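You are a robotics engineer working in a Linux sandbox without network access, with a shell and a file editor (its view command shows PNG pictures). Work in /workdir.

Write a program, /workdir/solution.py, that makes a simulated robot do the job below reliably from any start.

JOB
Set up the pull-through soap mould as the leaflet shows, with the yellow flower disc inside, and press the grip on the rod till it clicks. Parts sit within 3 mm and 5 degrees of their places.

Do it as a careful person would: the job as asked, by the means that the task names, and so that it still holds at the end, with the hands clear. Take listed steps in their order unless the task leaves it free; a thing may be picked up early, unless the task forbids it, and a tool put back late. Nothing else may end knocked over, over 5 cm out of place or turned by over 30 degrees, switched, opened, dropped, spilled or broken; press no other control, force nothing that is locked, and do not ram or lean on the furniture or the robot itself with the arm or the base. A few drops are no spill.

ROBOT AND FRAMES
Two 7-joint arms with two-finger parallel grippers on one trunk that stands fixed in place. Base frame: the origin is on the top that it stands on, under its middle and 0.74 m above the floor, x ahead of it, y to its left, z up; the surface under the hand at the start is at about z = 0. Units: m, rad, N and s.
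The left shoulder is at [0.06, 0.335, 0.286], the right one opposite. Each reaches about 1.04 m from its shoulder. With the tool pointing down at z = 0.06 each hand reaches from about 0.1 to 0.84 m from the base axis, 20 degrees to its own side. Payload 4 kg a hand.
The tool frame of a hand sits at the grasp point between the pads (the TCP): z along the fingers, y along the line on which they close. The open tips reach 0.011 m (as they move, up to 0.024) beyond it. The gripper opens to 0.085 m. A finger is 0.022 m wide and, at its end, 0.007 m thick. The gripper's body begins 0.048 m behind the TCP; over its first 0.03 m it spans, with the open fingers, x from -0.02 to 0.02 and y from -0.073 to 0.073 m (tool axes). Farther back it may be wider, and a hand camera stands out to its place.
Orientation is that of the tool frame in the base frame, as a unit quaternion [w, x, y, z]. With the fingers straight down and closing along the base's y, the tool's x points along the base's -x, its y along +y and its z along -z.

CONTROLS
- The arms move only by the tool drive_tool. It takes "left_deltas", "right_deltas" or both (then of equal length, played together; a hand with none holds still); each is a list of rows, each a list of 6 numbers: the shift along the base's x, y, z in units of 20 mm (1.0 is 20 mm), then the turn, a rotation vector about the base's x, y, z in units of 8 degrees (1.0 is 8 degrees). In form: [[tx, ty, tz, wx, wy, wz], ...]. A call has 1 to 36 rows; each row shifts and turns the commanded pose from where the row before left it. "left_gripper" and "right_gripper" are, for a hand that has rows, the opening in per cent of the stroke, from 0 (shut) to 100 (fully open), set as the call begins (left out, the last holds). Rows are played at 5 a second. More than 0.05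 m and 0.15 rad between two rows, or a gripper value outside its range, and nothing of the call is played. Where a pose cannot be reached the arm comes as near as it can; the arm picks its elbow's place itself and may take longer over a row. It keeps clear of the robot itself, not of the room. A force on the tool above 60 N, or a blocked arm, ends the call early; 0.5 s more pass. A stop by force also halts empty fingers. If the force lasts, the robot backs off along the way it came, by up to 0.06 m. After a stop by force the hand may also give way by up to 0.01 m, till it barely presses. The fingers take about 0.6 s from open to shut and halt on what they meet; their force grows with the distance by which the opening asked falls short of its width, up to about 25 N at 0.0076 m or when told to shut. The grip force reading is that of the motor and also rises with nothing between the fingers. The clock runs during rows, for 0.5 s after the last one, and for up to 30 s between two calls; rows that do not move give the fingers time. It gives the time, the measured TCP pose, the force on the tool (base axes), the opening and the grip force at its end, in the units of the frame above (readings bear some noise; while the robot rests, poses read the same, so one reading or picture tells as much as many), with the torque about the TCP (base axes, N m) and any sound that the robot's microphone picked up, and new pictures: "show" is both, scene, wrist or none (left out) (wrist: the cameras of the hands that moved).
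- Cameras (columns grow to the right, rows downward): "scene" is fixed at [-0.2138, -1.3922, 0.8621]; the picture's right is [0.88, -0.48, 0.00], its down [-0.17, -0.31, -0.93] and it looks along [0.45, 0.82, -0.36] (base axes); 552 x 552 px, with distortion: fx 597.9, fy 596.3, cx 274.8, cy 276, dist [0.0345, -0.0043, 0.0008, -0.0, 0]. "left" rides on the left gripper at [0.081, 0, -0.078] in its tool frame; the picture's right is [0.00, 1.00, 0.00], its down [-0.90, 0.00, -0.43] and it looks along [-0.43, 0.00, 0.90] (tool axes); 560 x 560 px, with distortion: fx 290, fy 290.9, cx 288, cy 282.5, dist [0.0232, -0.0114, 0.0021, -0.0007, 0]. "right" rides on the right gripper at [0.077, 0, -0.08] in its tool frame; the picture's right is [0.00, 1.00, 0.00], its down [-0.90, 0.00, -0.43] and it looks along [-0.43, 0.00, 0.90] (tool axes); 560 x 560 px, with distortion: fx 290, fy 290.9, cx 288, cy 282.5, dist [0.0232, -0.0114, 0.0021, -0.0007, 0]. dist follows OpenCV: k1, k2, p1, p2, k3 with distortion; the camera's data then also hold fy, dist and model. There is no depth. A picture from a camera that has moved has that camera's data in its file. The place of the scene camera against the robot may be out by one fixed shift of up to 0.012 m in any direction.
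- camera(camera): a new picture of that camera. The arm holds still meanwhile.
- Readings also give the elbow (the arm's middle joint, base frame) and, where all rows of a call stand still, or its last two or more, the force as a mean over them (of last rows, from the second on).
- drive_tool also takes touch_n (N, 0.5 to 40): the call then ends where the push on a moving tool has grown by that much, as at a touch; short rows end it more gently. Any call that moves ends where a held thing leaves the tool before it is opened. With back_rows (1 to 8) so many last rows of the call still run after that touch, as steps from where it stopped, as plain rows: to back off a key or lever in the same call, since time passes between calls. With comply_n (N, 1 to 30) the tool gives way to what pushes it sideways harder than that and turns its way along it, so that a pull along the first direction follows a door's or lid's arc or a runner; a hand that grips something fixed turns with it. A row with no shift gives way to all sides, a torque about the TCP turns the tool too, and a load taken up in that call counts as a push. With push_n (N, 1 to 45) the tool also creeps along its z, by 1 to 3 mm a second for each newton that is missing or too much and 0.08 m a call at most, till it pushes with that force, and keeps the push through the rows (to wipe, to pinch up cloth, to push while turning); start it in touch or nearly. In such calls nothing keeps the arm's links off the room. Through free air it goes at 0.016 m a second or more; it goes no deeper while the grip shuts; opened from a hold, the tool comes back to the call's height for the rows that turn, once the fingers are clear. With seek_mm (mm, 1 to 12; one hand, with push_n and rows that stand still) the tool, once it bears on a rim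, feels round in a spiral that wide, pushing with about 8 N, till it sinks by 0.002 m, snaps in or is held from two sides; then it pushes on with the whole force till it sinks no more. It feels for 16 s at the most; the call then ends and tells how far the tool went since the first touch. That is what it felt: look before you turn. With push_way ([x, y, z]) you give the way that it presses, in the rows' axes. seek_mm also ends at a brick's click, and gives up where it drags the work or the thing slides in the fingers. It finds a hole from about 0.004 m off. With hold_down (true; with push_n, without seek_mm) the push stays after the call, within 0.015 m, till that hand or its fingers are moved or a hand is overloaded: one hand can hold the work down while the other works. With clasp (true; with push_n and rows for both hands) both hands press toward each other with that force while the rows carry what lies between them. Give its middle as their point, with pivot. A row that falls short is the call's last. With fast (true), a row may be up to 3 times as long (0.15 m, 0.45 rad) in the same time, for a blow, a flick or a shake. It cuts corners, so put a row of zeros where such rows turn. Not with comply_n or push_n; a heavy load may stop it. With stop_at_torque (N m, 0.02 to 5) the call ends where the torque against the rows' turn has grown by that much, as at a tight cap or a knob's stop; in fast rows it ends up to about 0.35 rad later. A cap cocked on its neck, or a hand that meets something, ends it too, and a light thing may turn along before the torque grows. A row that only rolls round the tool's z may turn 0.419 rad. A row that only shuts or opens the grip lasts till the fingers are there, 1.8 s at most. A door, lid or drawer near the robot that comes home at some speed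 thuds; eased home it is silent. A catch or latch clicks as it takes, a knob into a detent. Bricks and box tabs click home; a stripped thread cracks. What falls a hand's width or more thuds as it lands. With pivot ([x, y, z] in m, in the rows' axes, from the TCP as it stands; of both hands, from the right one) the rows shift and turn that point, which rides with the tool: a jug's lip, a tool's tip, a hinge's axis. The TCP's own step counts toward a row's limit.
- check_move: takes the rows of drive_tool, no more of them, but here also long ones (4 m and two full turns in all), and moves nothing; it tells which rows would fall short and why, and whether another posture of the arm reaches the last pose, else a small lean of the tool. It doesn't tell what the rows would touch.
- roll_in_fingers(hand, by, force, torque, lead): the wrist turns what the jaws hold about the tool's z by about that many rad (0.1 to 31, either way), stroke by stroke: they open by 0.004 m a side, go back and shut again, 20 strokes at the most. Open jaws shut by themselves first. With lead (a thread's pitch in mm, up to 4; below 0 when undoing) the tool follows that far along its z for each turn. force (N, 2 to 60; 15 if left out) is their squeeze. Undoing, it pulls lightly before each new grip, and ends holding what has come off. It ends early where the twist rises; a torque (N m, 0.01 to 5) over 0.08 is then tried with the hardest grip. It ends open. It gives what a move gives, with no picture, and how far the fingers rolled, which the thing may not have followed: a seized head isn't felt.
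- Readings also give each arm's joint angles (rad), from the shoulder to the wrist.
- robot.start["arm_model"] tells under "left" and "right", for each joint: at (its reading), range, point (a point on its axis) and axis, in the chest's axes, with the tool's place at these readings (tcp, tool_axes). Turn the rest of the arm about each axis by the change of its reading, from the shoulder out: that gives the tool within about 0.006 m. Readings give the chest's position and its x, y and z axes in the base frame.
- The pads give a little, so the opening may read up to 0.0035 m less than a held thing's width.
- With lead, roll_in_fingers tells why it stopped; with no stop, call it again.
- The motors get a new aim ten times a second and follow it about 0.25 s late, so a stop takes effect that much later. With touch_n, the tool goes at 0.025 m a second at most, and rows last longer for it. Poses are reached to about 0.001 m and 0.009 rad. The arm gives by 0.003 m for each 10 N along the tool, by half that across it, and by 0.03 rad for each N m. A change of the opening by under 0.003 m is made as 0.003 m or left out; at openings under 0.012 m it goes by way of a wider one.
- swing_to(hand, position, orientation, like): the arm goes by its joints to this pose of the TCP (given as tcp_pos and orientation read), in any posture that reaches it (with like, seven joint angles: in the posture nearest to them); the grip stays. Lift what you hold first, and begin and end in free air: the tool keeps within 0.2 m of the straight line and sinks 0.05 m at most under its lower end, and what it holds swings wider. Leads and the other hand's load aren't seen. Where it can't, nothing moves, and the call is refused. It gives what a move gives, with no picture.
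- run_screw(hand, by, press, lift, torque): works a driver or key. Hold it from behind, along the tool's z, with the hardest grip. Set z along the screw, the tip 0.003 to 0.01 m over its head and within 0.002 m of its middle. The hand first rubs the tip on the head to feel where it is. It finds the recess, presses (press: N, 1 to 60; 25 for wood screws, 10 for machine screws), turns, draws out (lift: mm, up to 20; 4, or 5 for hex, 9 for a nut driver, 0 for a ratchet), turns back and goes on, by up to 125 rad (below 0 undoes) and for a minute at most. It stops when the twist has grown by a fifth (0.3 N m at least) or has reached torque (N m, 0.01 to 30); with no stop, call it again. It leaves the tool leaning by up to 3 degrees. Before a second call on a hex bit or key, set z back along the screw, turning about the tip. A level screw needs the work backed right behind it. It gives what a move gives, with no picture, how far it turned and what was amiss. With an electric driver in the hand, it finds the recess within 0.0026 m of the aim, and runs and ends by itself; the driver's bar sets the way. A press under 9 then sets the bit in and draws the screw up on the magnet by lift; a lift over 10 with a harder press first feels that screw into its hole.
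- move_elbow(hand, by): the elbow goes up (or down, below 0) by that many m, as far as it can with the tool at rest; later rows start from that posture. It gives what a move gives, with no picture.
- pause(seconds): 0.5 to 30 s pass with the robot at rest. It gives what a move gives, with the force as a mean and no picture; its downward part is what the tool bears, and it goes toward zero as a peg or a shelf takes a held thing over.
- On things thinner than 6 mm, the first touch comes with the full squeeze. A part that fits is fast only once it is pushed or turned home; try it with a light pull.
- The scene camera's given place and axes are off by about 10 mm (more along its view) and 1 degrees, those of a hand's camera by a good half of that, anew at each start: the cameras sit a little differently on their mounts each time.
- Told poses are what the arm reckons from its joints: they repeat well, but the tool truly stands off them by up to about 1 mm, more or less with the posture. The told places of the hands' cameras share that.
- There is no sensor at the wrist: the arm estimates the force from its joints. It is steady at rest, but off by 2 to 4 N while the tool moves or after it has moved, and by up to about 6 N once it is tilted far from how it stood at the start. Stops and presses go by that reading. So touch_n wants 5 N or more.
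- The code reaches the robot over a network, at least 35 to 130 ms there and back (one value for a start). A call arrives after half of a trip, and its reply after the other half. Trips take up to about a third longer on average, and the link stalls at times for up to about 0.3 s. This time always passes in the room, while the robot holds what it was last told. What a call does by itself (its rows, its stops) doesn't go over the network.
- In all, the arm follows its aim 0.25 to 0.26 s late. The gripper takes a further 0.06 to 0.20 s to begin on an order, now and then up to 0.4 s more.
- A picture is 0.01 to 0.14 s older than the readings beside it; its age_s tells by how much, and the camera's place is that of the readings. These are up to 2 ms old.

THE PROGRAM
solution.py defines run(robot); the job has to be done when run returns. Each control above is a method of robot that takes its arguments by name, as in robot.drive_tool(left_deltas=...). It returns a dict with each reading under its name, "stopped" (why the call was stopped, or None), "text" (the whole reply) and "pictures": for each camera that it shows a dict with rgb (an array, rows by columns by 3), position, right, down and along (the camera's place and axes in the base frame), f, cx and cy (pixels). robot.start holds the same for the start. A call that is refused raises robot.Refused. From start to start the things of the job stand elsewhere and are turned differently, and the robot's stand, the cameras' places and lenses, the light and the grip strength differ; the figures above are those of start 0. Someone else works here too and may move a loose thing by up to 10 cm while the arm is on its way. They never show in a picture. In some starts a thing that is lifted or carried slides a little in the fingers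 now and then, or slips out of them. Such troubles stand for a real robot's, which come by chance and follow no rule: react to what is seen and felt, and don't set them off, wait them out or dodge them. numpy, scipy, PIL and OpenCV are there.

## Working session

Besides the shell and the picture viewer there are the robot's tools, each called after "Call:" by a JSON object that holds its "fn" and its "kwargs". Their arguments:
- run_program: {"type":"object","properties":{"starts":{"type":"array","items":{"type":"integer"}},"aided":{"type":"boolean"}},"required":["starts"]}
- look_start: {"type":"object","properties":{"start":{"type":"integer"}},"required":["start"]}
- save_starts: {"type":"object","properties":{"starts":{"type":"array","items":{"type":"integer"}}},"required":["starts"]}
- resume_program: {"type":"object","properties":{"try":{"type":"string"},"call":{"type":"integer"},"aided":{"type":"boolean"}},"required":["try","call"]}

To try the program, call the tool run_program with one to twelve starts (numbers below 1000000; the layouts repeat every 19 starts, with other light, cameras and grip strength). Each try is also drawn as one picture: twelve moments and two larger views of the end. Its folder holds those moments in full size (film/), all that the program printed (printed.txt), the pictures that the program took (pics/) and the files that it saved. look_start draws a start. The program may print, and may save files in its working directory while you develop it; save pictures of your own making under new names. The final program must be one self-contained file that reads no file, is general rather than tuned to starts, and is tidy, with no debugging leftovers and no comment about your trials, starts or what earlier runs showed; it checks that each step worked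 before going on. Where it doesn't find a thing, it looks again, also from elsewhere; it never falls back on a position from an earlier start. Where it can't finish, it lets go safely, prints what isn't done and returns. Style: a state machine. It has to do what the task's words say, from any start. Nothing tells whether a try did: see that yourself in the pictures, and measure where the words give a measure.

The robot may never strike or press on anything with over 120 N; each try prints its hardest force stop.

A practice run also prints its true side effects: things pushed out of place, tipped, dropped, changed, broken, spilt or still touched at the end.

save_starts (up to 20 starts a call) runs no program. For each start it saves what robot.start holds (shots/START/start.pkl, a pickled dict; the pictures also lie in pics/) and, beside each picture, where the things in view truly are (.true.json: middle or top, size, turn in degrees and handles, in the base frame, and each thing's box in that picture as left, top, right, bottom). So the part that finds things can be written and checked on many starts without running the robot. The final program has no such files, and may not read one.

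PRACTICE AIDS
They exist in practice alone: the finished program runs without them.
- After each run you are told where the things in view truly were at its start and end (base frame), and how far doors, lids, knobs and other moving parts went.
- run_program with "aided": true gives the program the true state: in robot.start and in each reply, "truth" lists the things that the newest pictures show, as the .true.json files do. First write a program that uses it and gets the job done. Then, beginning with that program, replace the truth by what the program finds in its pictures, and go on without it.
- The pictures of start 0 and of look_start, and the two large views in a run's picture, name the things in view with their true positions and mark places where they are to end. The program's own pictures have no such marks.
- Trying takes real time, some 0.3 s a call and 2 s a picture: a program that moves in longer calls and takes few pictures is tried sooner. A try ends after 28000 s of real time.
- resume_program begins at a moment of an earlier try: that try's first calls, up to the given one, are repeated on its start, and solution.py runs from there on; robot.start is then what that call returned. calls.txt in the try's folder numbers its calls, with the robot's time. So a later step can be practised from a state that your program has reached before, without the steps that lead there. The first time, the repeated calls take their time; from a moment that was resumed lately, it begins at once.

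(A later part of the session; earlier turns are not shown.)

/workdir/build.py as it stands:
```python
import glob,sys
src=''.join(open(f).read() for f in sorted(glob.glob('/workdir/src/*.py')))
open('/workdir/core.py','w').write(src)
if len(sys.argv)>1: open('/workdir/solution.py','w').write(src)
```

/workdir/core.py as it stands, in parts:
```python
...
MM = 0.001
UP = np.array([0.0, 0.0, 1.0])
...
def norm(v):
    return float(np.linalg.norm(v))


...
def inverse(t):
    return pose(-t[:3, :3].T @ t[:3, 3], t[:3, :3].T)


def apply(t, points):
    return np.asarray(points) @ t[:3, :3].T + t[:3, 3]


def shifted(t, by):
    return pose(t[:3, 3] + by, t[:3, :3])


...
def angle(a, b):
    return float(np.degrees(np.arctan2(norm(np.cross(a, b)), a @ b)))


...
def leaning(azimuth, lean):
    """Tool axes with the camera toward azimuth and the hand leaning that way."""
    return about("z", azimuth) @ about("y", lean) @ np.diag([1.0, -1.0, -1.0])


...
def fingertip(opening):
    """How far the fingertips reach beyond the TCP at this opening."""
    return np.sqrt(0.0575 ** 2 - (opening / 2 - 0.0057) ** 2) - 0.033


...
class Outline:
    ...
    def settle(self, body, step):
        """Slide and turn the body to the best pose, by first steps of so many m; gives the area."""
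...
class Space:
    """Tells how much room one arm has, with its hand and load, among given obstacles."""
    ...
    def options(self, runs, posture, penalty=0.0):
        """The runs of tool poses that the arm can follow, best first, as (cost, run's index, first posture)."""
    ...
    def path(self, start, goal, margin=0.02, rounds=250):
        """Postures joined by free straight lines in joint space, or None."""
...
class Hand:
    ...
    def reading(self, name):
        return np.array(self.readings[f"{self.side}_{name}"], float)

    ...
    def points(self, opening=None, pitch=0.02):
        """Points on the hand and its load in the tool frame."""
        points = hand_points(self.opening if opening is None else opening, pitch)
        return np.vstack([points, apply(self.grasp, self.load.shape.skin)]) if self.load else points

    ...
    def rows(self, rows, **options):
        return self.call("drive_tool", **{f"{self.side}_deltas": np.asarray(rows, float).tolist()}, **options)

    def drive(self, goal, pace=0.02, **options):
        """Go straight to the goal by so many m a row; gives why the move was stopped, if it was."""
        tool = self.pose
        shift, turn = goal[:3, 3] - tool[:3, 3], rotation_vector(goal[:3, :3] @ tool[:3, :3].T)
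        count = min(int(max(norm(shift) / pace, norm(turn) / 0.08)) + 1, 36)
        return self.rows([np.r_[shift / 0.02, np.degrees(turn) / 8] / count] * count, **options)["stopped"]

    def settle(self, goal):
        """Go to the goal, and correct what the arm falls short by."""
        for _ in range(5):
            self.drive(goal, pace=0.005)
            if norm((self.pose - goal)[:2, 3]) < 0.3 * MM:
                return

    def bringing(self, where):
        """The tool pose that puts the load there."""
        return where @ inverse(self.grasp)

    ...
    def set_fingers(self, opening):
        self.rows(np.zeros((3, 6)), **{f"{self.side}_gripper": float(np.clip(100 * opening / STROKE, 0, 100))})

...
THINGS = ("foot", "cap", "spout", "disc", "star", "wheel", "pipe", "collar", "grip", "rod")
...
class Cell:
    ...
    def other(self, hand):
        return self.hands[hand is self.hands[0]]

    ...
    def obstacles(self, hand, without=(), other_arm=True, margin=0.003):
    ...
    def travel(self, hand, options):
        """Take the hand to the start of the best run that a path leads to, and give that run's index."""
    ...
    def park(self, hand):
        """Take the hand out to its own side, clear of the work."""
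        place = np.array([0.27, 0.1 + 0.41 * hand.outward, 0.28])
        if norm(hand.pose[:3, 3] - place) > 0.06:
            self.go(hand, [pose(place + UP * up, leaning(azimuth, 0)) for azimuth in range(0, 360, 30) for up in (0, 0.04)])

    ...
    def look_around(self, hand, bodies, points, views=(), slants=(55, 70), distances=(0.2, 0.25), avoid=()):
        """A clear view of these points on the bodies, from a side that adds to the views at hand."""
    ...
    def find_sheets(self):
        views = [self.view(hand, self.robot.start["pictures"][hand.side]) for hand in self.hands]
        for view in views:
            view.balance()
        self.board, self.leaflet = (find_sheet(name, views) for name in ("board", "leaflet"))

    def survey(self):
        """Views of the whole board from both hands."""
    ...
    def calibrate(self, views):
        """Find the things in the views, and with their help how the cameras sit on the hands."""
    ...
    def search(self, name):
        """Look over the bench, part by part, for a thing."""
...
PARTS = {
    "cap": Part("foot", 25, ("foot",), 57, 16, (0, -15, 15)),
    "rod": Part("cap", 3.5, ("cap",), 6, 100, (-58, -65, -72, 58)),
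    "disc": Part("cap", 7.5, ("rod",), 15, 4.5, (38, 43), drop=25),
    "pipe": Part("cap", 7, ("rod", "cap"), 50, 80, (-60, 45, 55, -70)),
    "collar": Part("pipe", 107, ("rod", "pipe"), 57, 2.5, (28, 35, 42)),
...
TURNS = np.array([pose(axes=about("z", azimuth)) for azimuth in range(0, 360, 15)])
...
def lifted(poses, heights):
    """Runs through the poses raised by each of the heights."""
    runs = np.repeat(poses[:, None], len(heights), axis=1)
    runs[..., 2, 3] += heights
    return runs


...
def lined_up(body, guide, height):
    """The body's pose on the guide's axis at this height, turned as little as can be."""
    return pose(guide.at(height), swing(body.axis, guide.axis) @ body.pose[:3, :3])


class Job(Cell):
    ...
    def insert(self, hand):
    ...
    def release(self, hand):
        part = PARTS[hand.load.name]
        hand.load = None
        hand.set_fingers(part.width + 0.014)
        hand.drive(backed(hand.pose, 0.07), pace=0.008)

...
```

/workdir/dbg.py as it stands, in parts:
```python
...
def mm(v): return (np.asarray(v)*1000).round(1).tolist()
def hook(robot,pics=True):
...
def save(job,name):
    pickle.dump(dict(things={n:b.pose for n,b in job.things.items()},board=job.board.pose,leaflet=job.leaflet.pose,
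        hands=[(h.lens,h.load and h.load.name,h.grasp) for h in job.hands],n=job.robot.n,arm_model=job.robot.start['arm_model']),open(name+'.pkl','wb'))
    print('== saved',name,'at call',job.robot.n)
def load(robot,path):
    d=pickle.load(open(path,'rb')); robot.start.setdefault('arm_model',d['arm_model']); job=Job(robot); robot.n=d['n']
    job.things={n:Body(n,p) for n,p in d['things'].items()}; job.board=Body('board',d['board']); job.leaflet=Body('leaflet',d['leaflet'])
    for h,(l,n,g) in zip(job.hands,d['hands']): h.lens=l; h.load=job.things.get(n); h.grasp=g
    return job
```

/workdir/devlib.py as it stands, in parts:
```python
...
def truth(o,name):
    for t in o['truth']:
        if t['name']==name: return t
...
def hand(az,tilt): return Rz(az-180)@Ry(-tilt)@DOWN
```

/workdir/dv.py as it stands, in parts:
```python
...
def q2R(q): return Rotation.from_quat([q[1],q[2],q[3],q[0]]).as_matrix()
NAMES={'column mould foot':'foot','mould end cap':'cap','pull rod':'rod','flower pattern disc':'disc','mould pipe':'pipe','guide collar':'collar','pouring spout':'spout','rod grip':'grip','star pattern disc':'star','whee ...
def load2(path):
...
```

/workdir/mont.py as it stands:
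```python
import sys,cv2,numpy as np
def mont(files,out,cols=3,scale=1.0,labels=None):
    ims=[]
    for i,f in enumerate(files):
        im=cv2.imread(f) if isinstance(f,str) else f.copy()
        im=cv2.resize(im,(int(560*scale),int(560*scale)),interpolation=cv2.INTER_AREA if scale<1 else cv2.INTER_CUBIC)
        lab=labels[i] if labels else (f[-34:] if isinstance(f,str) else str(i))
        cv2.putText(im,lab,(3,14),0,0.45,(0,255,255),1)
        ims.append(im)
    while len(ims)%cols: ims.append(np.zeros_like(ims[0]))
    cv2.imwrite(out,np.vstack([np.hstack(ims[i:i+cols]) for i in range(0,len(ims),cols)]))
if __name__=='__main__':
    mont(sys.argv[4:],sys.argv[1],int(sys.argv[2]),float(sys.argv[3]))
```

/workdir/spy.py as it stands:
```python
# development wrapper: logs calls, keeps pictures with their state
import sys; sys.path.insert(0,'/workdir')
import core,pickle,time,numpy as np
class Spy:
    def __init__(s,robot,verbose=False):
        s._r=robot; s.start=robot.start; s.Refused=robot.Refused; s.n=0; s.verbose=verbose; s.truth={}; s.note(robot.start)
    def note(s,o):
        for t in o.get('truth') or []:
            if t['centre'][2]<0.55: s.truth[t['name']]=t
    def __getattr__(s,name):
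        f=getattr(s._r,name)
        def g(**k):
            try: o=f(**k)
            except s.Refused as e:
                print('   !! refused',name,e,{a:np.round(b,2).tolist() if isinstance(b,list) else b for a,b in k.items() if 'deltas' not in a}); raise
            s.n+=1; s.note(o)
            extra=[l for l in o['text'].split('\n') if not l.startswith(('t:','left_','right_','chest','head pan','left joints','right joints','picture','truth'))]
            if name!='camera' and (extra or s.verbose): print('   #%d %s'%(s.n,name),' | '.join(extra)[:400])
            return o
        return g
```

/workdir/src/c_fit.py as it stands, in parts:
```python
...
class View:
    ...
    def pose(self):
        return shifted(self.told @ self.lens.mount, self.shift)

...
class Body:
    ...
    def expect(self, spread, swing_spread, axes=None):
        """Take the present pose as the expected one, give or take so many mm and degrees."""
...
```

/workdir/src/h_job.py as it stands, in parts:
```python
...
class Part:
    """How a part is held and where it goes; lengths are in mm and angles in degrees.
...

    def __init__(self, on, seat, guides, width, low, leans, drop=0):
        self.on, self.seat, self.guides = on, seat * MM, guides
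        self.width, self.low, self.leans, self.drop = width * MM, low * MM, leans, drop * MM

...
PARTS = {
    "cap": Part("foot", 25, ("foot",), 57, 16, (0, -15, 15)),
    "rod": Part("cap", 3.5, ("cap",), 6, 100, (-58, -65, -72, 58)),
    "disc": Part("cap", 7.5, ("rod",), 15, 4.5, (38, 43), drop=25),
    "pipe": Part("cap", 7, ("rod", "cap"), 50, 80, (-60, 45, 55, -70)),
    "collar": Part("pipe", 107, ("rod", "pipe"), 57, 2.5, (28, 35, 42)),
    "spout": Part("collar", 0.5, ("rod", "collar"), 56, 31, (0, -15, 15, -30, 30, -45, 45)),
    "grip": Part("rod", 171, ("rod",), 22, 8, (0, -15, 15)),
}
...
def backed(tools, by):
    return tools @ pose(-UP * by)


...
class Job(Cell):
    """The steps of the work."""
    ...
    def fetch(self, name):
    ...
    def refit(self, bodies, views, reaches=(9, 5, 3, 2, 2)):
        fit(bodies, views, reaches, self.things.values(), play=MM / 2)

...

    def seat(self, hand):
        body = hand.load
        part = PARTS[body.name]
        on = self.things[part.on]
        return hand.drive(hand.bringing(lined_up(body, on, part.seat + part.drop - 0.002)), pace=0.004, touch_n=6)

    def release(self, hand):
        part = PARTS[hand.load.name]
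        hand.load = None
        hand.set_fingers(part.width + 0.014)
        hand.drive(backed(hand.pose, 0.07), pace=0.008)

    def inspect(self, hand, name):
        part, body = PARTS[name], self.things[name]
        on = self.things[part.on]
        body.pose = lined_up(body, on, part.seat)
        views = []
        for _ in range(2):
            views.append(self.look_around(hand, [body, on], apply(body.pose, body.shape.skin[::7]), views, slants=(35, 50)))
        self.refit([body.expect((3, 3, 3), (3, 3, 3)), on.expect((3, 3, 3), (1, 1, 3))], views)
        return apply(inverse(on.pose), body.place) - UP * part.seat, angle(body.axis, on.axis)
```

View /workdir/runs/015_start6/film.png

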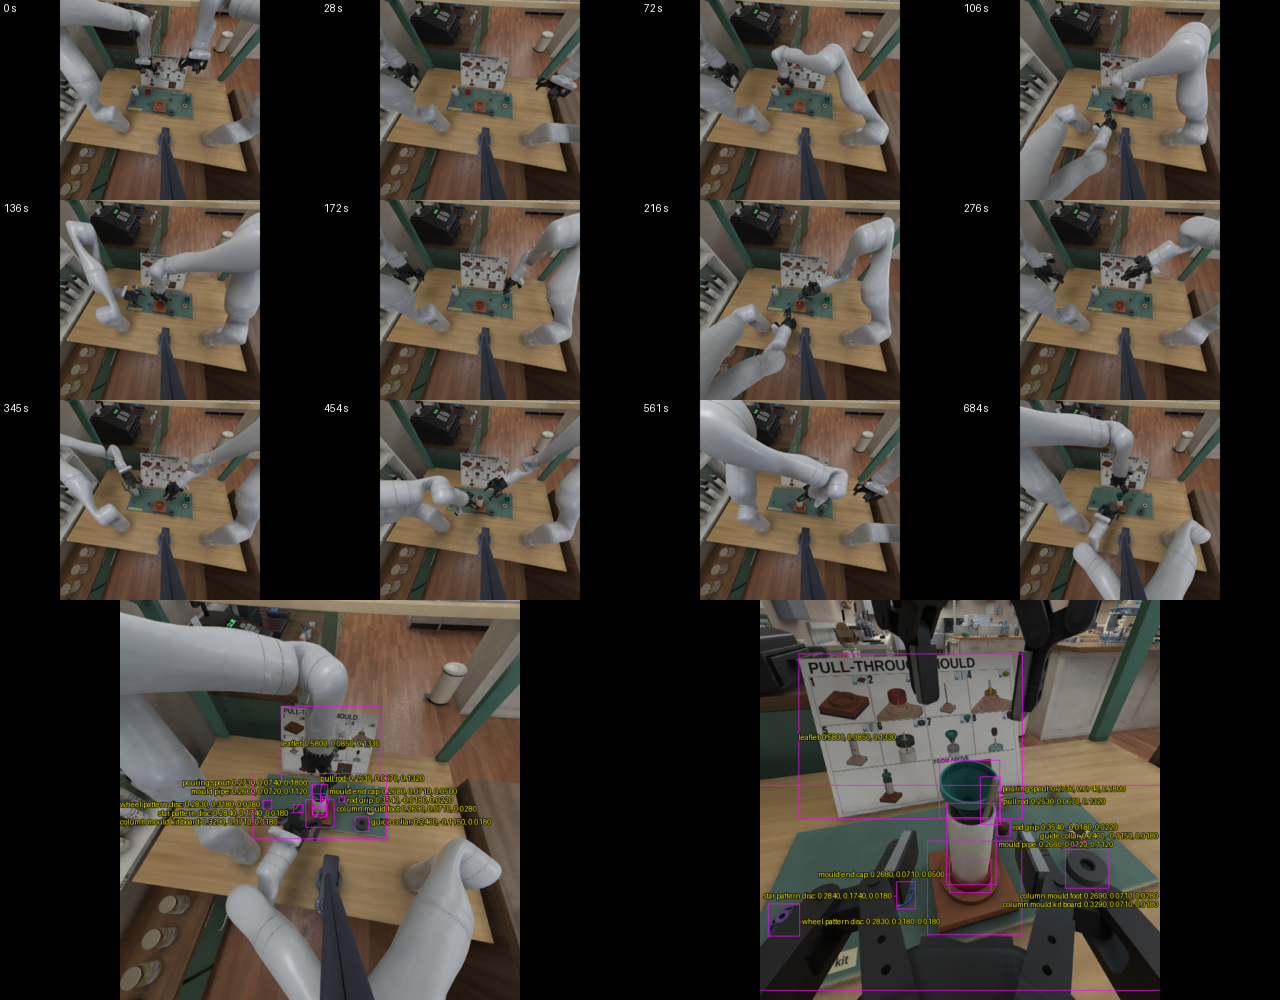

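```bash
cd /workdir; sed -n '44,52p' runs/015_start6/calls.txt | cut -c1-200; python3 - <<'E'
p='/workdir/spy.py'; s=open(p).read()
s=s.replace("'picture','truth'))]","'picture','truth','stops so far'))]")
open(p,'w').write(s)
E
cat > solution.py <<'E'
import sys; sys.path.insert(0,'/workdir')
from dbg import *
def run(robot):
    robot=Spy(robot); hook(robot); J=load(robot,'/workdir/runs/015_start6/over_cap.pkl')
    h=[h for h in J.hands if h.load][0]; b=h.load; n=b.name; on=J.things[PARTS[n].on]
    def rep(tag,r=None):
        t=[t for k,t in robot.truth.items() if NAMES.get(k)==n]
        print(tag,mm(apply(inverse(on.pose),b.place)),'F',h.reading('force'),'op',h.opening,t and (t[0]['centre'],t[0]['tilt']))
    h.drive(h.bringing(lined_up(b,on,0.036)),pace=0.004); h.settle(h.bringing(lined_up(b,on,0.036))); rep('start')
    for i in range(7):
        r=h.rows([[0,0,-0.075,0,0,0],[0]*6,[0]*6,[0]*6],show='wrist'); rep('step')
    print(list(r.keys()))
    for f in (10,20,30,45):
        r=h.rows(np.zeros((8,6)),push_n=f,push_way=[0,0,-1],show='wrist'); rep('push %d'%f)
    h.rows([[0,0,0.1,0,0,0]]*3+[[0]*6]*3,show='wrist'); rep('pull 6')
    h.rows([[0,0,0.1,0,0,0]]*2+[[0]*6]*3,show='wrist'); rep('pull 10')
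    h.rows([[0,0,0.1,0,0,0]]*2+[[0]*6]*3,show='wrist'); rep('pull 14')
    h.rows([[0,0,0.1,0,0,0]]*2+[[0]*6]*3,show='wrist'); rep('pull 18');print(robot.truth['column mould foot'])
E
python3 - <<'E'
from mont import mont
import os; os.chdir('/workdir')
d='runs/015_start6/'
mont([d+f for f in ('fit04_0.jpg','fit05_0.jpg','fit09_0.jpg','fit09_1.jpg','fit14_0.jpg','fit14_1.jpg','fit15_0.jpg','fit19_0.jpg','fit20_0.jpg','fit20_1.jpg','fit21_0.jpg','fit21_1.jpg')],'v/a.png',4,0.7)
E
```

```text
44 101.5 s swing_to
45 101.6 s camera
46 103.1 s swing_to
47 103.2 s camera
48 104.2 s drive_tool
49 105.9 s drive_tool
50 107.3 s drive_tool
51 109.7 s drive_tool
52 113.5 s swing_to
```

Call:
{"fn": "resume_program", "kwargs": {"try": "015_start6", "call": 48, "aided": true}}

```text
start 6: the program ran to its end; ended at 135 s after 21 calls; force stops 0; side effects: wj column foot is still touched; wj column cup is still touched; picture: runs/016_start6/film.png
truly, at the start (base frame, m): column mould foot middle [0.269, 0.071, 0.028], turned -90.0 degrees; mould end cap middle [0.401, 0.208, 0.023], turned -143.0 degrees; pull rod middle [0.424, -0.106, 0.032], turned 0.0 degrees; flower pattern disc middle [0.2, 0.282, 0.018], turned 12.0 degrees; mould pipe middle [0.371, 0.312, 0.069], turned 61.0 degrees; guide collar middle [0.224, -0.034, 0.018], turned 112.0 degrees; pouring spout middle [0.356, -0.159, 0.033], turned 7.0 degrees; rod grip middle [0.354, -0.018, 0.022], turned 89.0 degrees; leaflet middle [0.58, 0.085, 0.133], turned -90.0 degrees; star pattern disc middle [0.284, 0.174, 0.018], turned -90.0 degrees; column mould kit board middle [0.329, 0.071, 0.018], turned -90.0 degrees; wheel pattern disc middle [0.283, 0.318, 0.018], turned -90.0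 degrees; leaflet middle [0.556, 0.085, 0.773], turned 90.0 degrees
truly, at the end (base frame, m): column mould foot middle [0.268, 0.071, 0.028], turned -90.0 degrees; mould end cap middle [0.268, 0.072, 0.049], turned -142.0 degrees; pull rod middle [0.424, -0.106, 0.032], turned 0.0 degrees; flower pattern disc middle [0.2, 0.282, 0.018], turned 12.0 degrees; mould pipe middle [0.371, 0.313, 0.069], turned 61.0 degrees; guide collar middle [0.223, -0.034, 0.018], turned 112.0 degrees; pouring spout middle [0.356, -0.158, 0.033], turned 7.0 degrees; rod grip middle [0.353, -0.017, 0.022], turned 89.0 degrees; column mould kit board middle [0.329, 0.072, 0.018], turned -90.0 degrees; star pattern disc middle [0.283, 0.174, 0.018], turned -90.0 degrees; wheel pattern disc middle [0.283, 0.318, 0.018], turned -90.0 degrees; leaflet middle [0.58, 0.085, 0.133], turned -90.0 degrees
start [0.1, -0.3, 36.2] F [ 3.4 -2.1  1.7] op 0.0564 ([0.267, 0.072, 0.059], 1)
step [0.2, -0.4, 36.2] F [ 3.3 -2.2  2.5] op 0.0564 ([0.267, 0.072, 0.059], 1)
step [1.2, -0.1, 34.4] F [ 5.9 -3.4  4.5] op 0.0564 ([0.268, 0.072, 0.058], 1)
step [1.6, -1.0, 33.3] F [ 5.2 -4.5  6.2] op 0.0564 ([0.268, 0.072, 0.057], 1)
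step [1.6, -0.8, 31.7] F [ 5.5 -3.5  5.1] op 0.0564 ([0.268, 0.072, 0.055], 2)
step [1.3, -0.8, 30.8] F [ 5.2 -3.8  7.2] op 0.0564 ([0.268, 0.072, 0.054], 2)
step [1.1, -0.7, 30.2] F [ 5.1 -4.2  8.3] op 0.0564 ([0.268, 0.072, 0.053], 2)
step [1.3, -0.7, 28.7] F [ 4.4 -4.4  8.1] op 0.0564 ([0.268, 0.072, 0.052], 2)
['stopped', 'text', 't', 'left_tcp_pos', 'left_orientation', 'left_force', 'left_mean force', 'left_torque', 'left_opening', 'left_gripper_force', 'left_joint angles', 'left_elbow', 'right_tcp_pos', 'right_orientation', 'right_force', 'right_mean force', 'right_torque', 'right_opening', 'right_gripper_force', 'right_joint angles', 'right_elbow', "right joints allow a turn about the tool's z of", 'chest position', 'chest axes', 'head pan, tilt', 'truth', 'pictures']
push 10 [1.3, -0.7, 28.5] F [ 4.  -5.1 10.5] op 0.0564 ([0.268, 0.072, 0.052], 2)
push 20 [1.7, -0.5, 25.3] F [ 3.9 -6.5 19.6] op 0.0564 ([0.268, 0.072, 0.049], 0)
push 30 [0.8, -0.1, 19.8] F [ 1.5 -9.4 26.6] op 0.0564 ([0.268, 0.072, 0.049], 0)
push 45 [0.7, 0.1, 19.7] F [ -0.5 -14.1  46.8] op 0.0564 ([0.268, 0.072, 0.049], 0)
pull 6 [-0.1, -0.5, 19.7] F [ 1.2 -9.9 33.4] op 0.0564 ([0.268, 0.071, 0.049], 0)
pull 10 [-0.1, -0.5, 19.7] F [  0.9 -10.9  27.1] op 0.0564 ([0.268, 0.072, 0.049], 0)
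pull 14 [-0.0, -0.5, 19.8] F [ 2.3 -6.9 16.8] op 0.0564 ([0.268, 0.072, 0.049], 0)
pull 18 [-0.3, -0.5, 19.7] F [ 3.4 -4.5  8.6] op 0.0564 ([0.268, 0.072, 0.049], 0)
{'name': 'column mould foot', 'centre': [0.268, 0.071, 0.028], 'size': [0.11, 0.11, 0.038], 'yaw': -90.0, 'tilt': 0, 'foot_top_z': [0.009, 0.047]}
```

View /workdir/v/a.png

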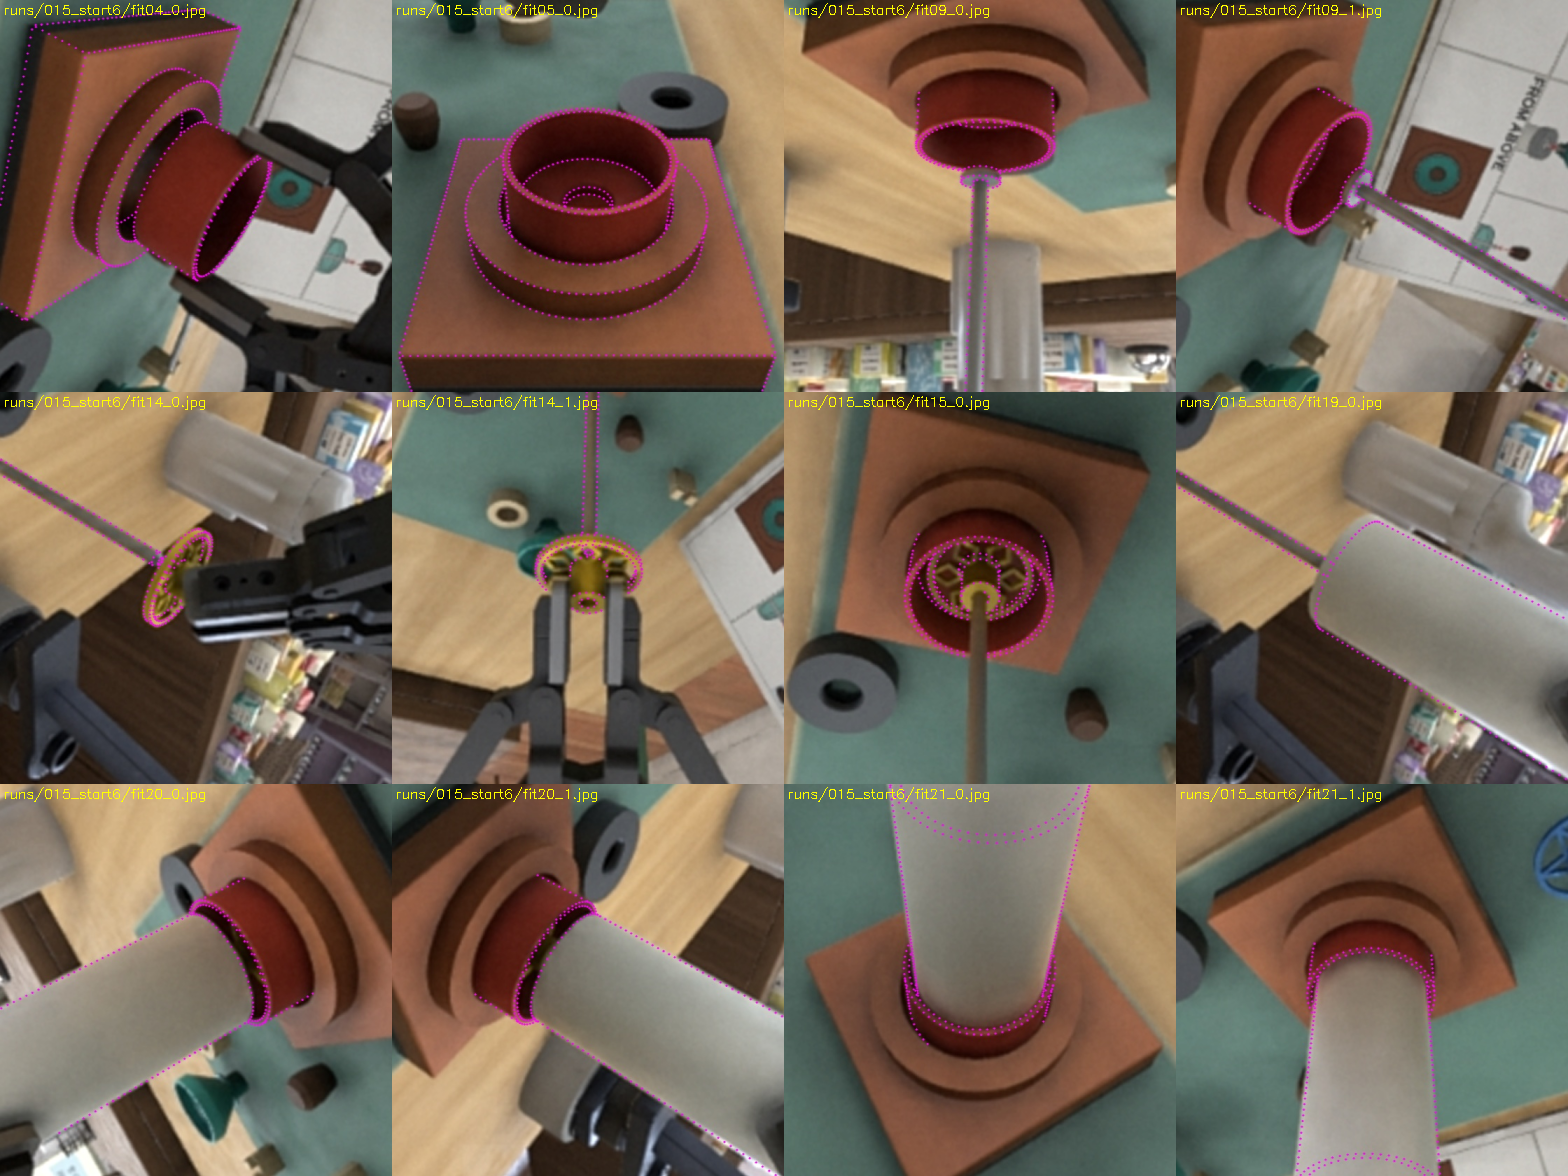

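```bash
cd /workdir; cat > solution.py <<'E'
import sys; sys.path.insert(0,'/workdir')
from dbg import *
def run(robot):
    robot=Spy(robot); hook(robot); J=load(robot,'/workdir/runs/015_start6/over_pipe.pkl')
    h=[h for h in J.hands if h.load][0]; b=h.load; n=b.name; on=J.things[PARTS[n].on]; o=J.other(h)
    def rep(tag,r=None):
        robot.camera(camera=o.side)
        t=[t for k,t in robot.truth.items() if NAMES.get(k) in(n,'cap','rod')]
        print(tag,mm(apply(inverse(on.pose),b.place)),'tcp',mm(h.pose[:3,3]),'F',h.reading('force'),'op',h.opening,[(x['centre'],x['tilt']) for x in t])
    rep('start')
    for i in range(6):
        r=h.rows([[0,0,-0.15,0,0,0],[0]*6,[0]*6,[0]*6]); rep('step')
    for f in (10,15,20):
        r=h.rows(np.zeros((8,6)),push_n=f,push_way=[0,0,-1]); rep('push %d'%f)
    h.rows([[0,0,0.05,0,0,0]]*3)
    J.release(h); rep('released')
    b.pose=lined_up(b,on,0.02)
    h.set_fingers(0.04)
    tools=on.pose@pose(UP*(0.14+fingertip(0.04)))@TURNS@pose(axes=leaning(0,0))
    runs=lifted(tools,(0.09,0.04,0.01))
    sp=Space(h.kinematics,J.obstacles(h,[b],margin=0.0005),h.points())
    run=runs[J.travel(h,sp.options(runs,h.posture))]
    h.drive(run[-1],pace=0.008); h.settle(run[-1]); rep('over')
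    for f in (8,15,25,35,45):
        r=h.rows(np.zeros((8,6)),push_n=f,push_way=[0,0,-1]); rep('tips %d'%f)
    h.drive(run[0]); rep('end')
E
```

```text
(no output)
```

Call:
{"fn": "resume_program", "kwargs": {"try": "015_start6", "call": 201, "aided": true}}

```text
start 6: the program ran to its end; ended at 482 s after 43 calls; force stops 0; side effects: none; picture: runs/017_start6/film.png
truly, at the start (base frame, m): column mould foot middle [0.269, 0.071, 0.028], turned -90.0 degrees; mould end cap middle [0.401, 0.208, 0.023], turned -143.0 degrees; pull rod middle [0.424, -0.106, 0.032], turned 0.0 degrees; flower pattern disc middle [0.2, 0.282, 0.018], turned 12.0 degrees; mould pipe middle [0.371, 0.312, 0.069], turned 61.0 degrees; guide collar middle [0.224, -0.034, 0.018], turned 112.0 degrees; pouring spout middle [0.356, -0.159, 0.033], turned 7.0 degrees; rod grip middle [0.354, -0.018, 0.022], turned 89.0 degrees; leaflet middle [0.58, 0.085, 0.133], turned -90.0 degrees; star pattern disc middle [0.284, 0.174, 0.018], turned -90.0 degrees; column mould kit board middle [0.329, 0.071, 0.018], turned -90.0 degrees; wheel pattern disc middle [0.283, 0.318, 0.018], turned -90.0 degrees; leaflet middle [0.556, 0.085, 0.773], turned 90.0 degrees
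truly, at the end (base frame, m): column mould foot middle [0.269, 0.071, 0.028], turned -90.0 degrees; mould end cap middle [0.269, 0.072, 0.049], turned -142.0 degrees; pull rod middle [0.27, 0.069, 0.132], turned 148.0 degrees; mould pipe middle [0.269, 0.071, 0.103], turned 76.0 degrees; guide collar middle [0.224, -0.034, 0.018], turned 112.0 degrees; pouring spout middle [0.356, -0.159, 0.033], turned 7.0 degrees; rod grip middle [0.354, -0.018, 0.022], turned 89.0 degrees; star pattern disc middle [0.284, 0.174, 0.018], turned -90.0 degrees; column mould kit board middle [0.329, 0.071, 0.018], turned -90.0 degrees; wheel pattern disc middle [0.283, 0.318, 0.018], turned -90.0 degrees; leaflet middle [0.58, 0.085, 0.133], turned -90.0 degrees
] op 0.0492 [([0.268, 0.072, 0.051], 3), ([0.264, 0.083, 0.133], 8), ([0.267, 0.072, 0.122], 2)]
step [0.8, 0.3, 23.0] tcp [266.9, 68.5, 170.6] F [-1.2 -3.   6.1] op 0.0492 [([0.268, 0.072, 0.05], 3), ([0.263, 0.082, 0.133], 8), ([0.267, 0.072, 0.121], 2)]
step [0.9, 0.3, 22.6] tcp [267.1, 68.3, 170.2] F [-1.3 -4.3 11.6] op 0.0492 [([0.268, 0.072, 0.05], 2), ([0.263, 0.082, 0.133], 8), ([0.267, 0.072, 0.121], 2)]
step [1.2, -0.6, 21.0] tcp [267.0, 67.7, 168.6] F [ 0.8 -5.5 14.8] op 0.0492 [([0.269, 0.072, 0.05], 2), ([0.263, 0.082, 0.132], 8), ([0.267, 0.071, 0.119], 2)]
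push 10 [1.2, -0.6, 20.8] tcp [267.0, 67.7, 168.4] F [ 1.  -4.5 10.4] op 0.0492 [([0.268, 0.072, 0.05], 1), ([0.263, 0.082, 0.132], 8), ([0.267, 0.071, 0.119], 2)]
push 15 [1.4, -0.8, 20.4] tcp [267.3, 67.5, 168.0] F [ 0.9 -4.6 14.2] op 0.0492 [([0.268, 0.072, 0.049], 1), ([0.263, 0.082, 0.132], 7), ([0.267, 0.071, 0.119], 2)]
push 20 [1.1, 0.0, 16.1] tcp [266.9, 68.7, 163.7] F [-0.3 -6.4 17.2] op 0.0492 [([0.269, 0.072, 0.049], 0), ([0.264, 0.083, 0.132], 8), ([0.267, 0.071, 0.114], 2)]
released [1.1, 0.1, 16.0] tcp [296.4, 16.3, 193.8] F [-0.4 -1.6 -2.5] op 0.0643 [([0.269, 0.072, 0.049], 0), ([0.263, 0.083, 0.132], 8), ([0.268, 0.071, 0.114], 2)]
over [0.0, -0.0, 20.0] tcp [265.2, 70.1, 212.1] F [-0.5  0.5  1.4] op 0.0404 [([0.269, 0.072, 0.049], 0), ([0.269, 0.072, 0.132], 0), ([0.268, 0.071, 0.114], 1)]
tips 8 [0.0, -0.0, 20.0] tcp [264.6, 70.3, 197.8] F [0.7 1.4 3.4] op 0.0404 [([0.269, 0.072, 0.049], 0), ([0.269, 0.072, 0.132], 0), ([0.268, 0.071, 0.114], 1)]
tips 15 [0.0, -0.0, 20.0] tcp [266.3, 69.9, 195.6] F [ 0.5 -4.2 14. ] op 0.0312 [([0.269, 0.072, 0.049], 0), ([0.269, 0.072, 0.132], 0), ([0.268, 0.072, 0.112], 0)]
tips 25 [0.0, -0.0, 20.0] tcp [266.1, 72.1, 185.1] F [-0.5 -3.4 22.7] op 0.0376 [([0.269, 0.072, 0.049], 0), ([0.269, 0.072, 0.132], 0), ([0.269, 0.072, 0.103], 0)]
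tips 35 [0.0, -0.0, 20.0] tcp [266.5, 72.2, 184.6] F [-1.6 -5.3 35.9] op 0.0392 [([0.269, 0.072, 0.049], 0), ([0.269, 0.072, 0.132], 0), ([0.269, 0.072, 0.103], 0)]
tips 45 [0.0, -0.0, 20.0] tcp [266.8, 73.2, 184.1] F [-4.3 -8.7 48.9] op 0.04 [([0.269, 0.072, 0.049], 0), ([0.269, 0.073, 0.132], 0), ([0.269, 0.073, 0.103], 0)]
   #243 drive_tool stopped in row 3 (right hand): the held thing left the tool; the commanded pose is now the measured one
end [0.0, -0.0, 20.0] tcp [263.7, 69.1, 199.0] F [-0.7  0.5  0.5] op 0.0404 [([0.269, 0.072, 0.049], 1), ([0.27, 0.069, 0.132], 2), ([0.269, 0.071, 0.103], 1)]
```

```bash
cd /workdir; head -5 runs/017_start6/printed.txt | cut -c1-220; ls runs/017_start6/pics | head -30; python3 - <<'E'
from mont import mont
import glob
f=sorted(glob.glob('runs/017_start6/pics/*left.png'))
mont([f[i] for i in (0,2,3,9,11,13,15,-1)],'v/a.png',4,0.7)
E
```

```text
start [-0.2, 0.5, 32.4] tcp [266.3, 68.7, 180.2] F [-0.6 -2.1 -1.2] op 0.0492 [([0.268, 0.071, 0.052], 1), ([0.268, 0.071, 0.135], 1), ([0.266, 0.072, 0.131], 2)]
step [0.6, -0.1, 29.5] tcp [266.4, 68.9, 177.2] F [-0.5 -3.3 -1. ] op 0.0492 [([0.268, 0.071, 0.052], 1), ([0.268, 0.071, 0.135], 1), ([0.266, 0.072, 0.128], 2)]
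step [0.8, 0.0, 27.1] tcp [266.6, 69.0, 174.8] F [-1.2 -2.9  1.1] op 0.0492 [([0.268, 0.071, 0.052], 1), ([0.268, 0.071, 0.135], 1), ([0.267, 0.072, 0.126], 2)]
step [0.7, 0.5, 23.4] tcp [267.0, 68.6, 171.0] F [ 0.  -1.8  1.4] op 0.0492 [([0.268, 0.072, 0.051], 3), ([0.264, 0.083, 0.133], 8), ([0.267, 0.072, 0.122], 2)]
step [0.8, 0.3, 23.0] tcp [266.9, 68.5, 170.6] F [-1.2 -3.   6.1] op 0.0492 [([0.268, 0.072, 0.05], 3), ([0.263, 0.082, 0.133], 8), ([0.267, 0.072, 0.121], 2)]
241_left.json
241_left.png
243_left.json
243_left.png
245_left.json
245_left.png
247_left.json
247_left.png
249_left.json
249_left.png
251_left.json
251_left.png
253_left.json
253_left.png
255_left.json
255_left.png
257_left.json
257_left.png
259_left.json
259_left.png
264_left.json
264_left.png
272_left.json
272_left.png
274_left.json
274_left.png
276_left.json
276_left.png
279_left.json
279_left.png
```

View /workdir/v/a.png

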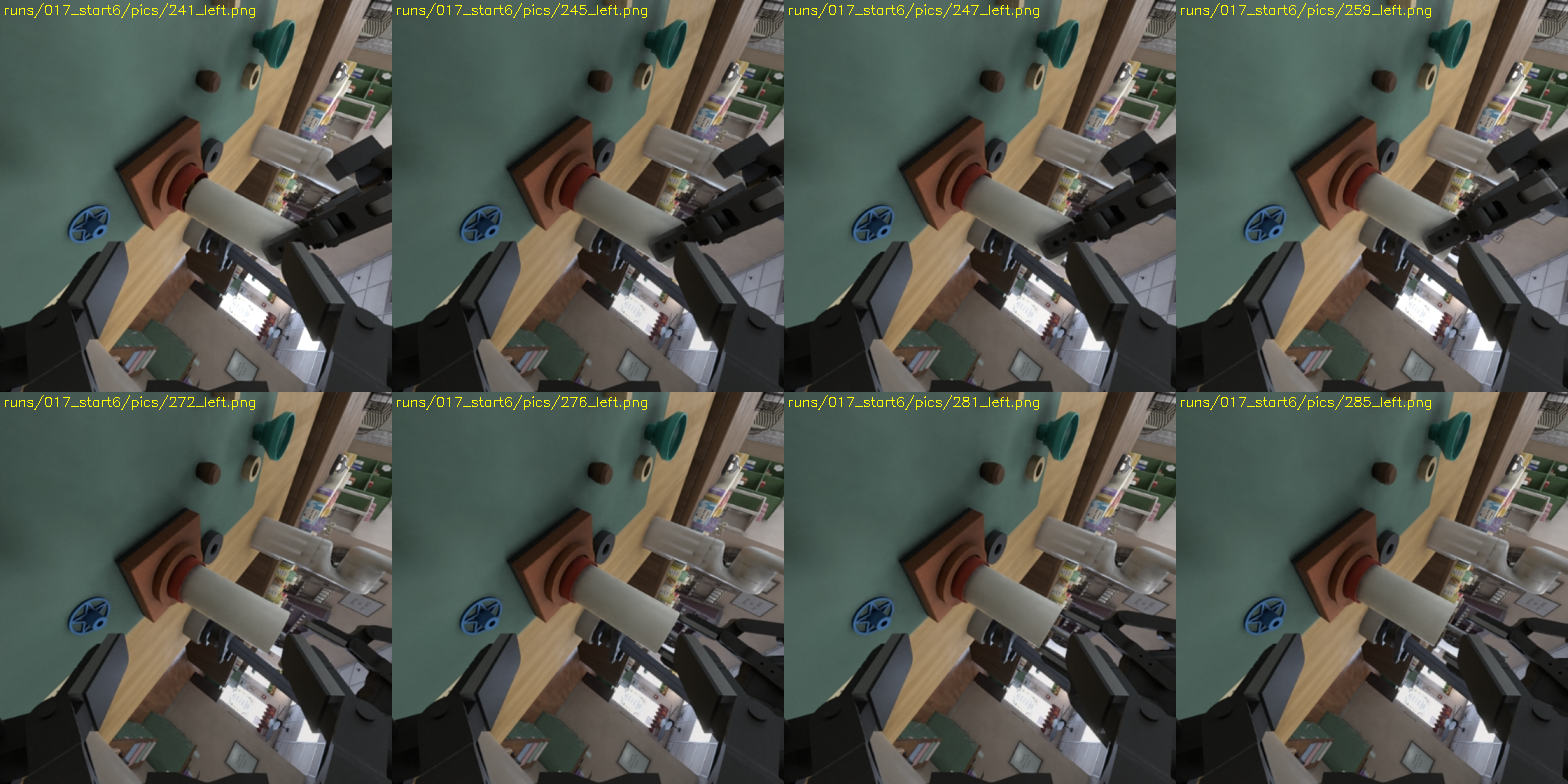

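```bash
cd /workdir; python3 - <<'E'
p='/workdir/src/h_job.py'; s=open(p).read()
s=s.replace('''    def __init__(self, on, seat, guides, width, low, leans, drop=0):
        self.on, self.seat, self.guides = on, seat * MM, guides
''','''    def __init__(self, on, seat, guides, width, low, leans, drop=0, press=None):
        self.on, self.seat, self.guides, self.press = on, seat * MM, guides, press
''')
s=s.replace('Part("foot", 25, ("foot",), 57, 16, (0, -15, 15))','Part("foot", 26, ("foot",), 57, 16, (0, -15, 15), press=48)')
s=s.replace('Part("cap", 7, ("rod", "cap"), 50, 80, (-60, 45, 55, -70))','Part("cap", 7.5, ("rod", "cap"), 50, 80, (-60, 45, 55, -70), press=41)')
s=s.replace('(28, 35, 42))','(28, 35, 42), press=36)').replace('-45, 45))','-45, 45), press=47)').replace('22, 8, (0, -15, 15))','22, 8, (0, -15, 15), press=0)')
a=s.index('    def seat(self')
s=s[:a]+'''    def seat(self, hand):
        body = hand.load
        part = PARTS[body.name]
        on = self.things[part.on]
        firm = part.press is not None
        goal = lined_up(body, on, part.seat + part.drop - (0.004 if firm else 0.002))
        return hand.drive(hand.bringing(goal), pace=0.004, touch_n=12 if firm else 6)

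    def release(self, hand):
        part = PARTS[hand.load.name]
        hand.load = None
        hand.set_fingers(part.width + 0.014)
        hand.drive(backed(hand.pose, 0.07), pace=0.008)

    def press(self, hand, name):
        part, body = PARTS[name], self.things[name]
        on = self.things[part.on]
        opening = part.press * MM
        home = on.pose @ pose(UP * (part.seat + body.shape.height + fingertip(opening)), leaning(0, 0))
        proud = max(apply(inverse(on.pose), body.place)[2] - part.seat, 0)
        runs = lifted(home @ TURNS, (0.09, 0.045, proud + 0.006))
        hand.set_fingers(opening)
        space = Space(hand.kinematics, self.obstacles(hand, [body], margin=0.0005), hand.points())
        run = runs[self.travel(hand, space.options(runs, hand.posture))]
        hand.drive(run[-1], pace=0.008)
        hand.settle(run[-1])
        for force in (10, 18, 26, 34, 42):
            r = hand.rows(np.zeros((8, 6)), push_n=force)
            print("   press", force, round(1000 * (hand.pose - home)[2, 3], 1), np.round(1000 * (hand.pose - home)[:2, 3], 1), hand.reading("force"), hand.opening, [k for k in r if "sound" in k])
        for _ in range(3):
            if not hand.drive(run[0], pace=0.008):
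                break

    def inspect(self, hand, name):
        part, body = PARTS[name], self.things[name]
        on = self.things[part.on]
        body.pose = lined_up(body, on, part.seat)
        views = []
        for _ in range(2):
            views.append(self.look_around(hand, [body, on], apply(body.pose, body.shape.skin[::7]), views, slants=(35, 50)))
        self.refit([body.expect((3, 3, 3), (3, 3, 3)), on.expect((3, 3, 3), (1, 1, 3))], views)
        return apply(inverse(on.pose), body.place) - UP * part.seat, angle(body.axis, on.axis)
'''
open(p,'w').write(s)
E
python3 build.py
cat > solution.py <<'E'
import sys; sys.path.insert(0,'/workdir')
from dbg import *
import cProfile,pstats
def run(robot):
    pr=cProfile.Profile(time.process_time); pr.enable()
    try: go(robot)
    finally:
        pr.disable(); pr.dump_stats('prof.out')
def go(robot):
    robot=Spy(robot); hook(robot); J=Job(robot); t0=time.time()
    J.find_sheets()
    for h in J.hands: h.drive(shifted(h.pose,[-0.05,0,0]))
    J.calibrate(J.survey())
    for n in THINGS:
        if n not in J.things: J.search(n)
    save(J,'survey')
    for n in PARTS:
        h=J.fetch(n); print(n,h.side,'opening',h.opening,'lean %.0f'%angle(h.pose[:3,2],-UP),'real %.0f'%(time.time()-t0))
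        if h.load.support<0.2: return
        J.insert(h); save(J,'over_'+n)
        b=h.load; on=J.things[PARTS[n].on]
        r=J.seat(h); print('seat',bool(r),mm(apply(inverse(on.pose),b.place)-UP*PARTS[n].seat),h.reading('force'))
        J.release(h)
        J.park(J.other(h))
        if PARTS[n].press is not None: J.press(h,n)
        e,a=J.inspect(h,n); print('RESULT',n,mm(e),round(a,1))
        save(J,'done_'+n)
        if norm(e)>0.006: return
    for h in J.hands: J.park(h)
E
```

```text
(no output)
```

Call:
{"fn": "run_program", "kwargs": {"starts": [5], "aided": true}}

```text
start 5: the program ran to its end; ended at 474 s after 230 calls; force stops 0; side effects: none; picture: runs/018_start5/film.png
truly, at the start (base frame, m): column mould foot middle [0.27, 0.085, 0.028], turned -90.0 degrees; mould end cap middle [0.36, -0.05, 0.023], turned -52.0 degrees; pull rod middle [0.424, -0.093, 0.032], turned 0.0 degrees; flower pattern disc middle [0.428, 0.364, 0.018], turned -159.0 degrees; mould pipe middle [0.353, 0.307, 0.069], turned 63.0 degrees; guide collar middle [0.203, -0.021, 0.018], turned 3.0 degrees; pouring spout middle [0.362, -0.158, 0.033], turned 78.0 degrees; rod grip middle [0.448, 0.107, 0.022], turned 45.0 degrees; star pattern disc middle [0.285, 0.188, 0.018], turned -90.0 degrees; wheel pattern disc middle [0.285, 0.332, 0.018], turned -90.0 degrees; leaflet middle [0.578, 0.084, 0.133], turned -90.0 degrees; column mould kit board middle [0.33, 0.085, 0.018], turned -90.0 degrees; leaflet middle [0.556, 0.085, 0.773], turned 90.0 degrees
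truly, at the end (base frame, m): column mould foot middle [0.27, 0.085, 0.028], turned -90.0 degrees; mould end cap middle [0.271, 0.085, 0.049], turned -37.0 degrees; pull rod middle [0.271, 0.086, 0.132], turned 150.0 degrees; mould pipe middle [0.272, 0.085, 0.103], turned 19.0 degrees; guide collar middle [0.203, -0.021, 0.018], turned 3.0 degrees; pouring spout middle [0.362, -0.158, 0.033], turned 78.0 degrees; rod grip middle [0.448, 0.107, 0.022], turned 45.0 degrees; column mould kit board middle [0.33, 0.085, 0.018], turned -90.0 degrees; star pattern disc middle [0.285, 0.188, 0.018], turned -90.0 degrees; wheel pattern disc middle [0.285, 0.332, 0.018], turned -90.0 degrees; leaflet middle [0.578, 0.084, 0.133], turned -90.0 degrees
cap d[0.3, 1.3, 0.1] 1.0° tilt 0.3 sup 0.67/273 err[-0.5, 0.9, 0.3] T0
RESULT rod [-0.6, 0.3, 0.7] 0.4
== saved done_rod at call 117
  fit11 #123 t245 | disc d[-0.1, -0.6, 0.1] 0.1° tilt 0.1 sup 0.60/263 err[-0.2, 0.8, -0.4] T0
  fit12 #125 t247 | disc d[-0.2, -0.1, 0.2] 0.1° tilt 0.2 sup 0.60/301 err[-0.5, 0.8, -0.2] T0
  fit13 #131 t254 | disc d[-1.2, 0.0, 0.5] 0.3° tilt 0.5 sup 0.48/250 err[-0.8, -0.1, 0.4] T0
disc left opening 0.014 lean 38 real 263
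  fit14 #141 t276 | disc d[-0.2, 0.6, -0.1] 0.6° tilt 0.6 sup 0.48/256 err[-0.6, 0.1, -0.1] T0 | rod d[-0.2, -0.5, 0.0] 0.2° tilt 0.1 sup 0.32/282 err[-0.1, 0.7, 0.5] T0
== saved over_disc at call 146
seat False [0.1, 0.1, 21.8] [-1.4 -0.1 -0.6]
  fit15 #156 t318 | disc d[-0.3, 0.5, 0.8] 0.3° tilt 0.6 sup 0.47/250 err[-0.8, 0.4, 0.1] T0 | cap d[-0.2, 0.1, -0.1] 0.2° tilt 0.4 sup 0.44/374 err[-0.7, 1.0, 0.1] T0
RESULT disc [0.0, 0.5, 1.0] 0.2
== saved done_disc at call 156
  fit16 #162 t332 | pipe d[-0.7, -1.6, 0.1] 0.1° tilt 0.1 sup 0.63/348 err[-1.1, -0.1, 0.0] T0
  fit17 #164 t334 | pipe d[0.3, -0.3, 0.2] 0.1° tilt 0.1 sup 0.48/394 err[-0.8, -0.4, 0.3] T0
  fit18 #173 t344 | pipe d[0.1, -0.7, 0.5] 0.7° tilt 0.7 sup 0.56/248 err[-0.3, -0.8, 0.7] T0
pipe left opening 0.0496 lean 45 real 356
  fit19 #190 t382 | pipe d[1.1, 0.2, 0.3] 0.8° tilt 0.8 sup 0.32/227 err[-0.1, -0.1, 0.6] T1 | rod d[-5.0, 6.3, 0.7] 1.4° tilt 1.5 sup 0.23/235 err[-6.1, 6.0, 1.2] T0
  fit20 #203 t422 | pipe d[-0.1, 0.1, 0.2] 1.1° tilt 1.4 sup 0.61/197 err[-0.1, 0.3, 0.5] T1 | cap d[0.5, -0.6, 0.9] 0.3° tilt 0.4 sup 0.38/191 err[-0.2, 0.4, 1.0] T0
== saved over_pipe at call 204
   #205 drive_tool stopped in row 6 (left hand): the force on the tool changed by as much as was asked; the commanded pose now lies on the row's line, as far along as the tool got
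seat True [0.1, -0.6, 12.9] [-0.6 -0.6 -7.2]
   press 10 11.2 [ 0.5 -0.5] [-0.4  2.8  9.6] 0.0412 []
   press 18 6.3 [-0.  -0.9] [-3.2  0.9 14.9] 0.042 []
   press 26 -1.2 [-0.2 -1.6] [-4.4  0.7 24.6] 0.0389 []
   press 34 -3.3 [ 0.5 -2.4] [-4.2  2.  32.8] 0.0476 []
   press 42 -5.4 [ 0.4 -3.9] [-7.7  1.6 41.5] 0.0504 []
   #225 drive_tool stopped in row 2 (left hand): the held thing left the tool; the commanded pose is now the measured one
  fit21 #230 t474 | pipe d[0.9, -0.2, 0.5] 1.3° tilt 0.9 sup 0.72/395 err[-0.7, 0.1, 1.0] T1 | cap d[0.6, -1.1, -5.8] 0.4° tilt 0.4 sup 0.32/154 err[0.4, -0.8, -4.7] T0
RESULT pipe [-0.8, 0.6, 6.2] 1.3
== saved done_pipe at call 230
```

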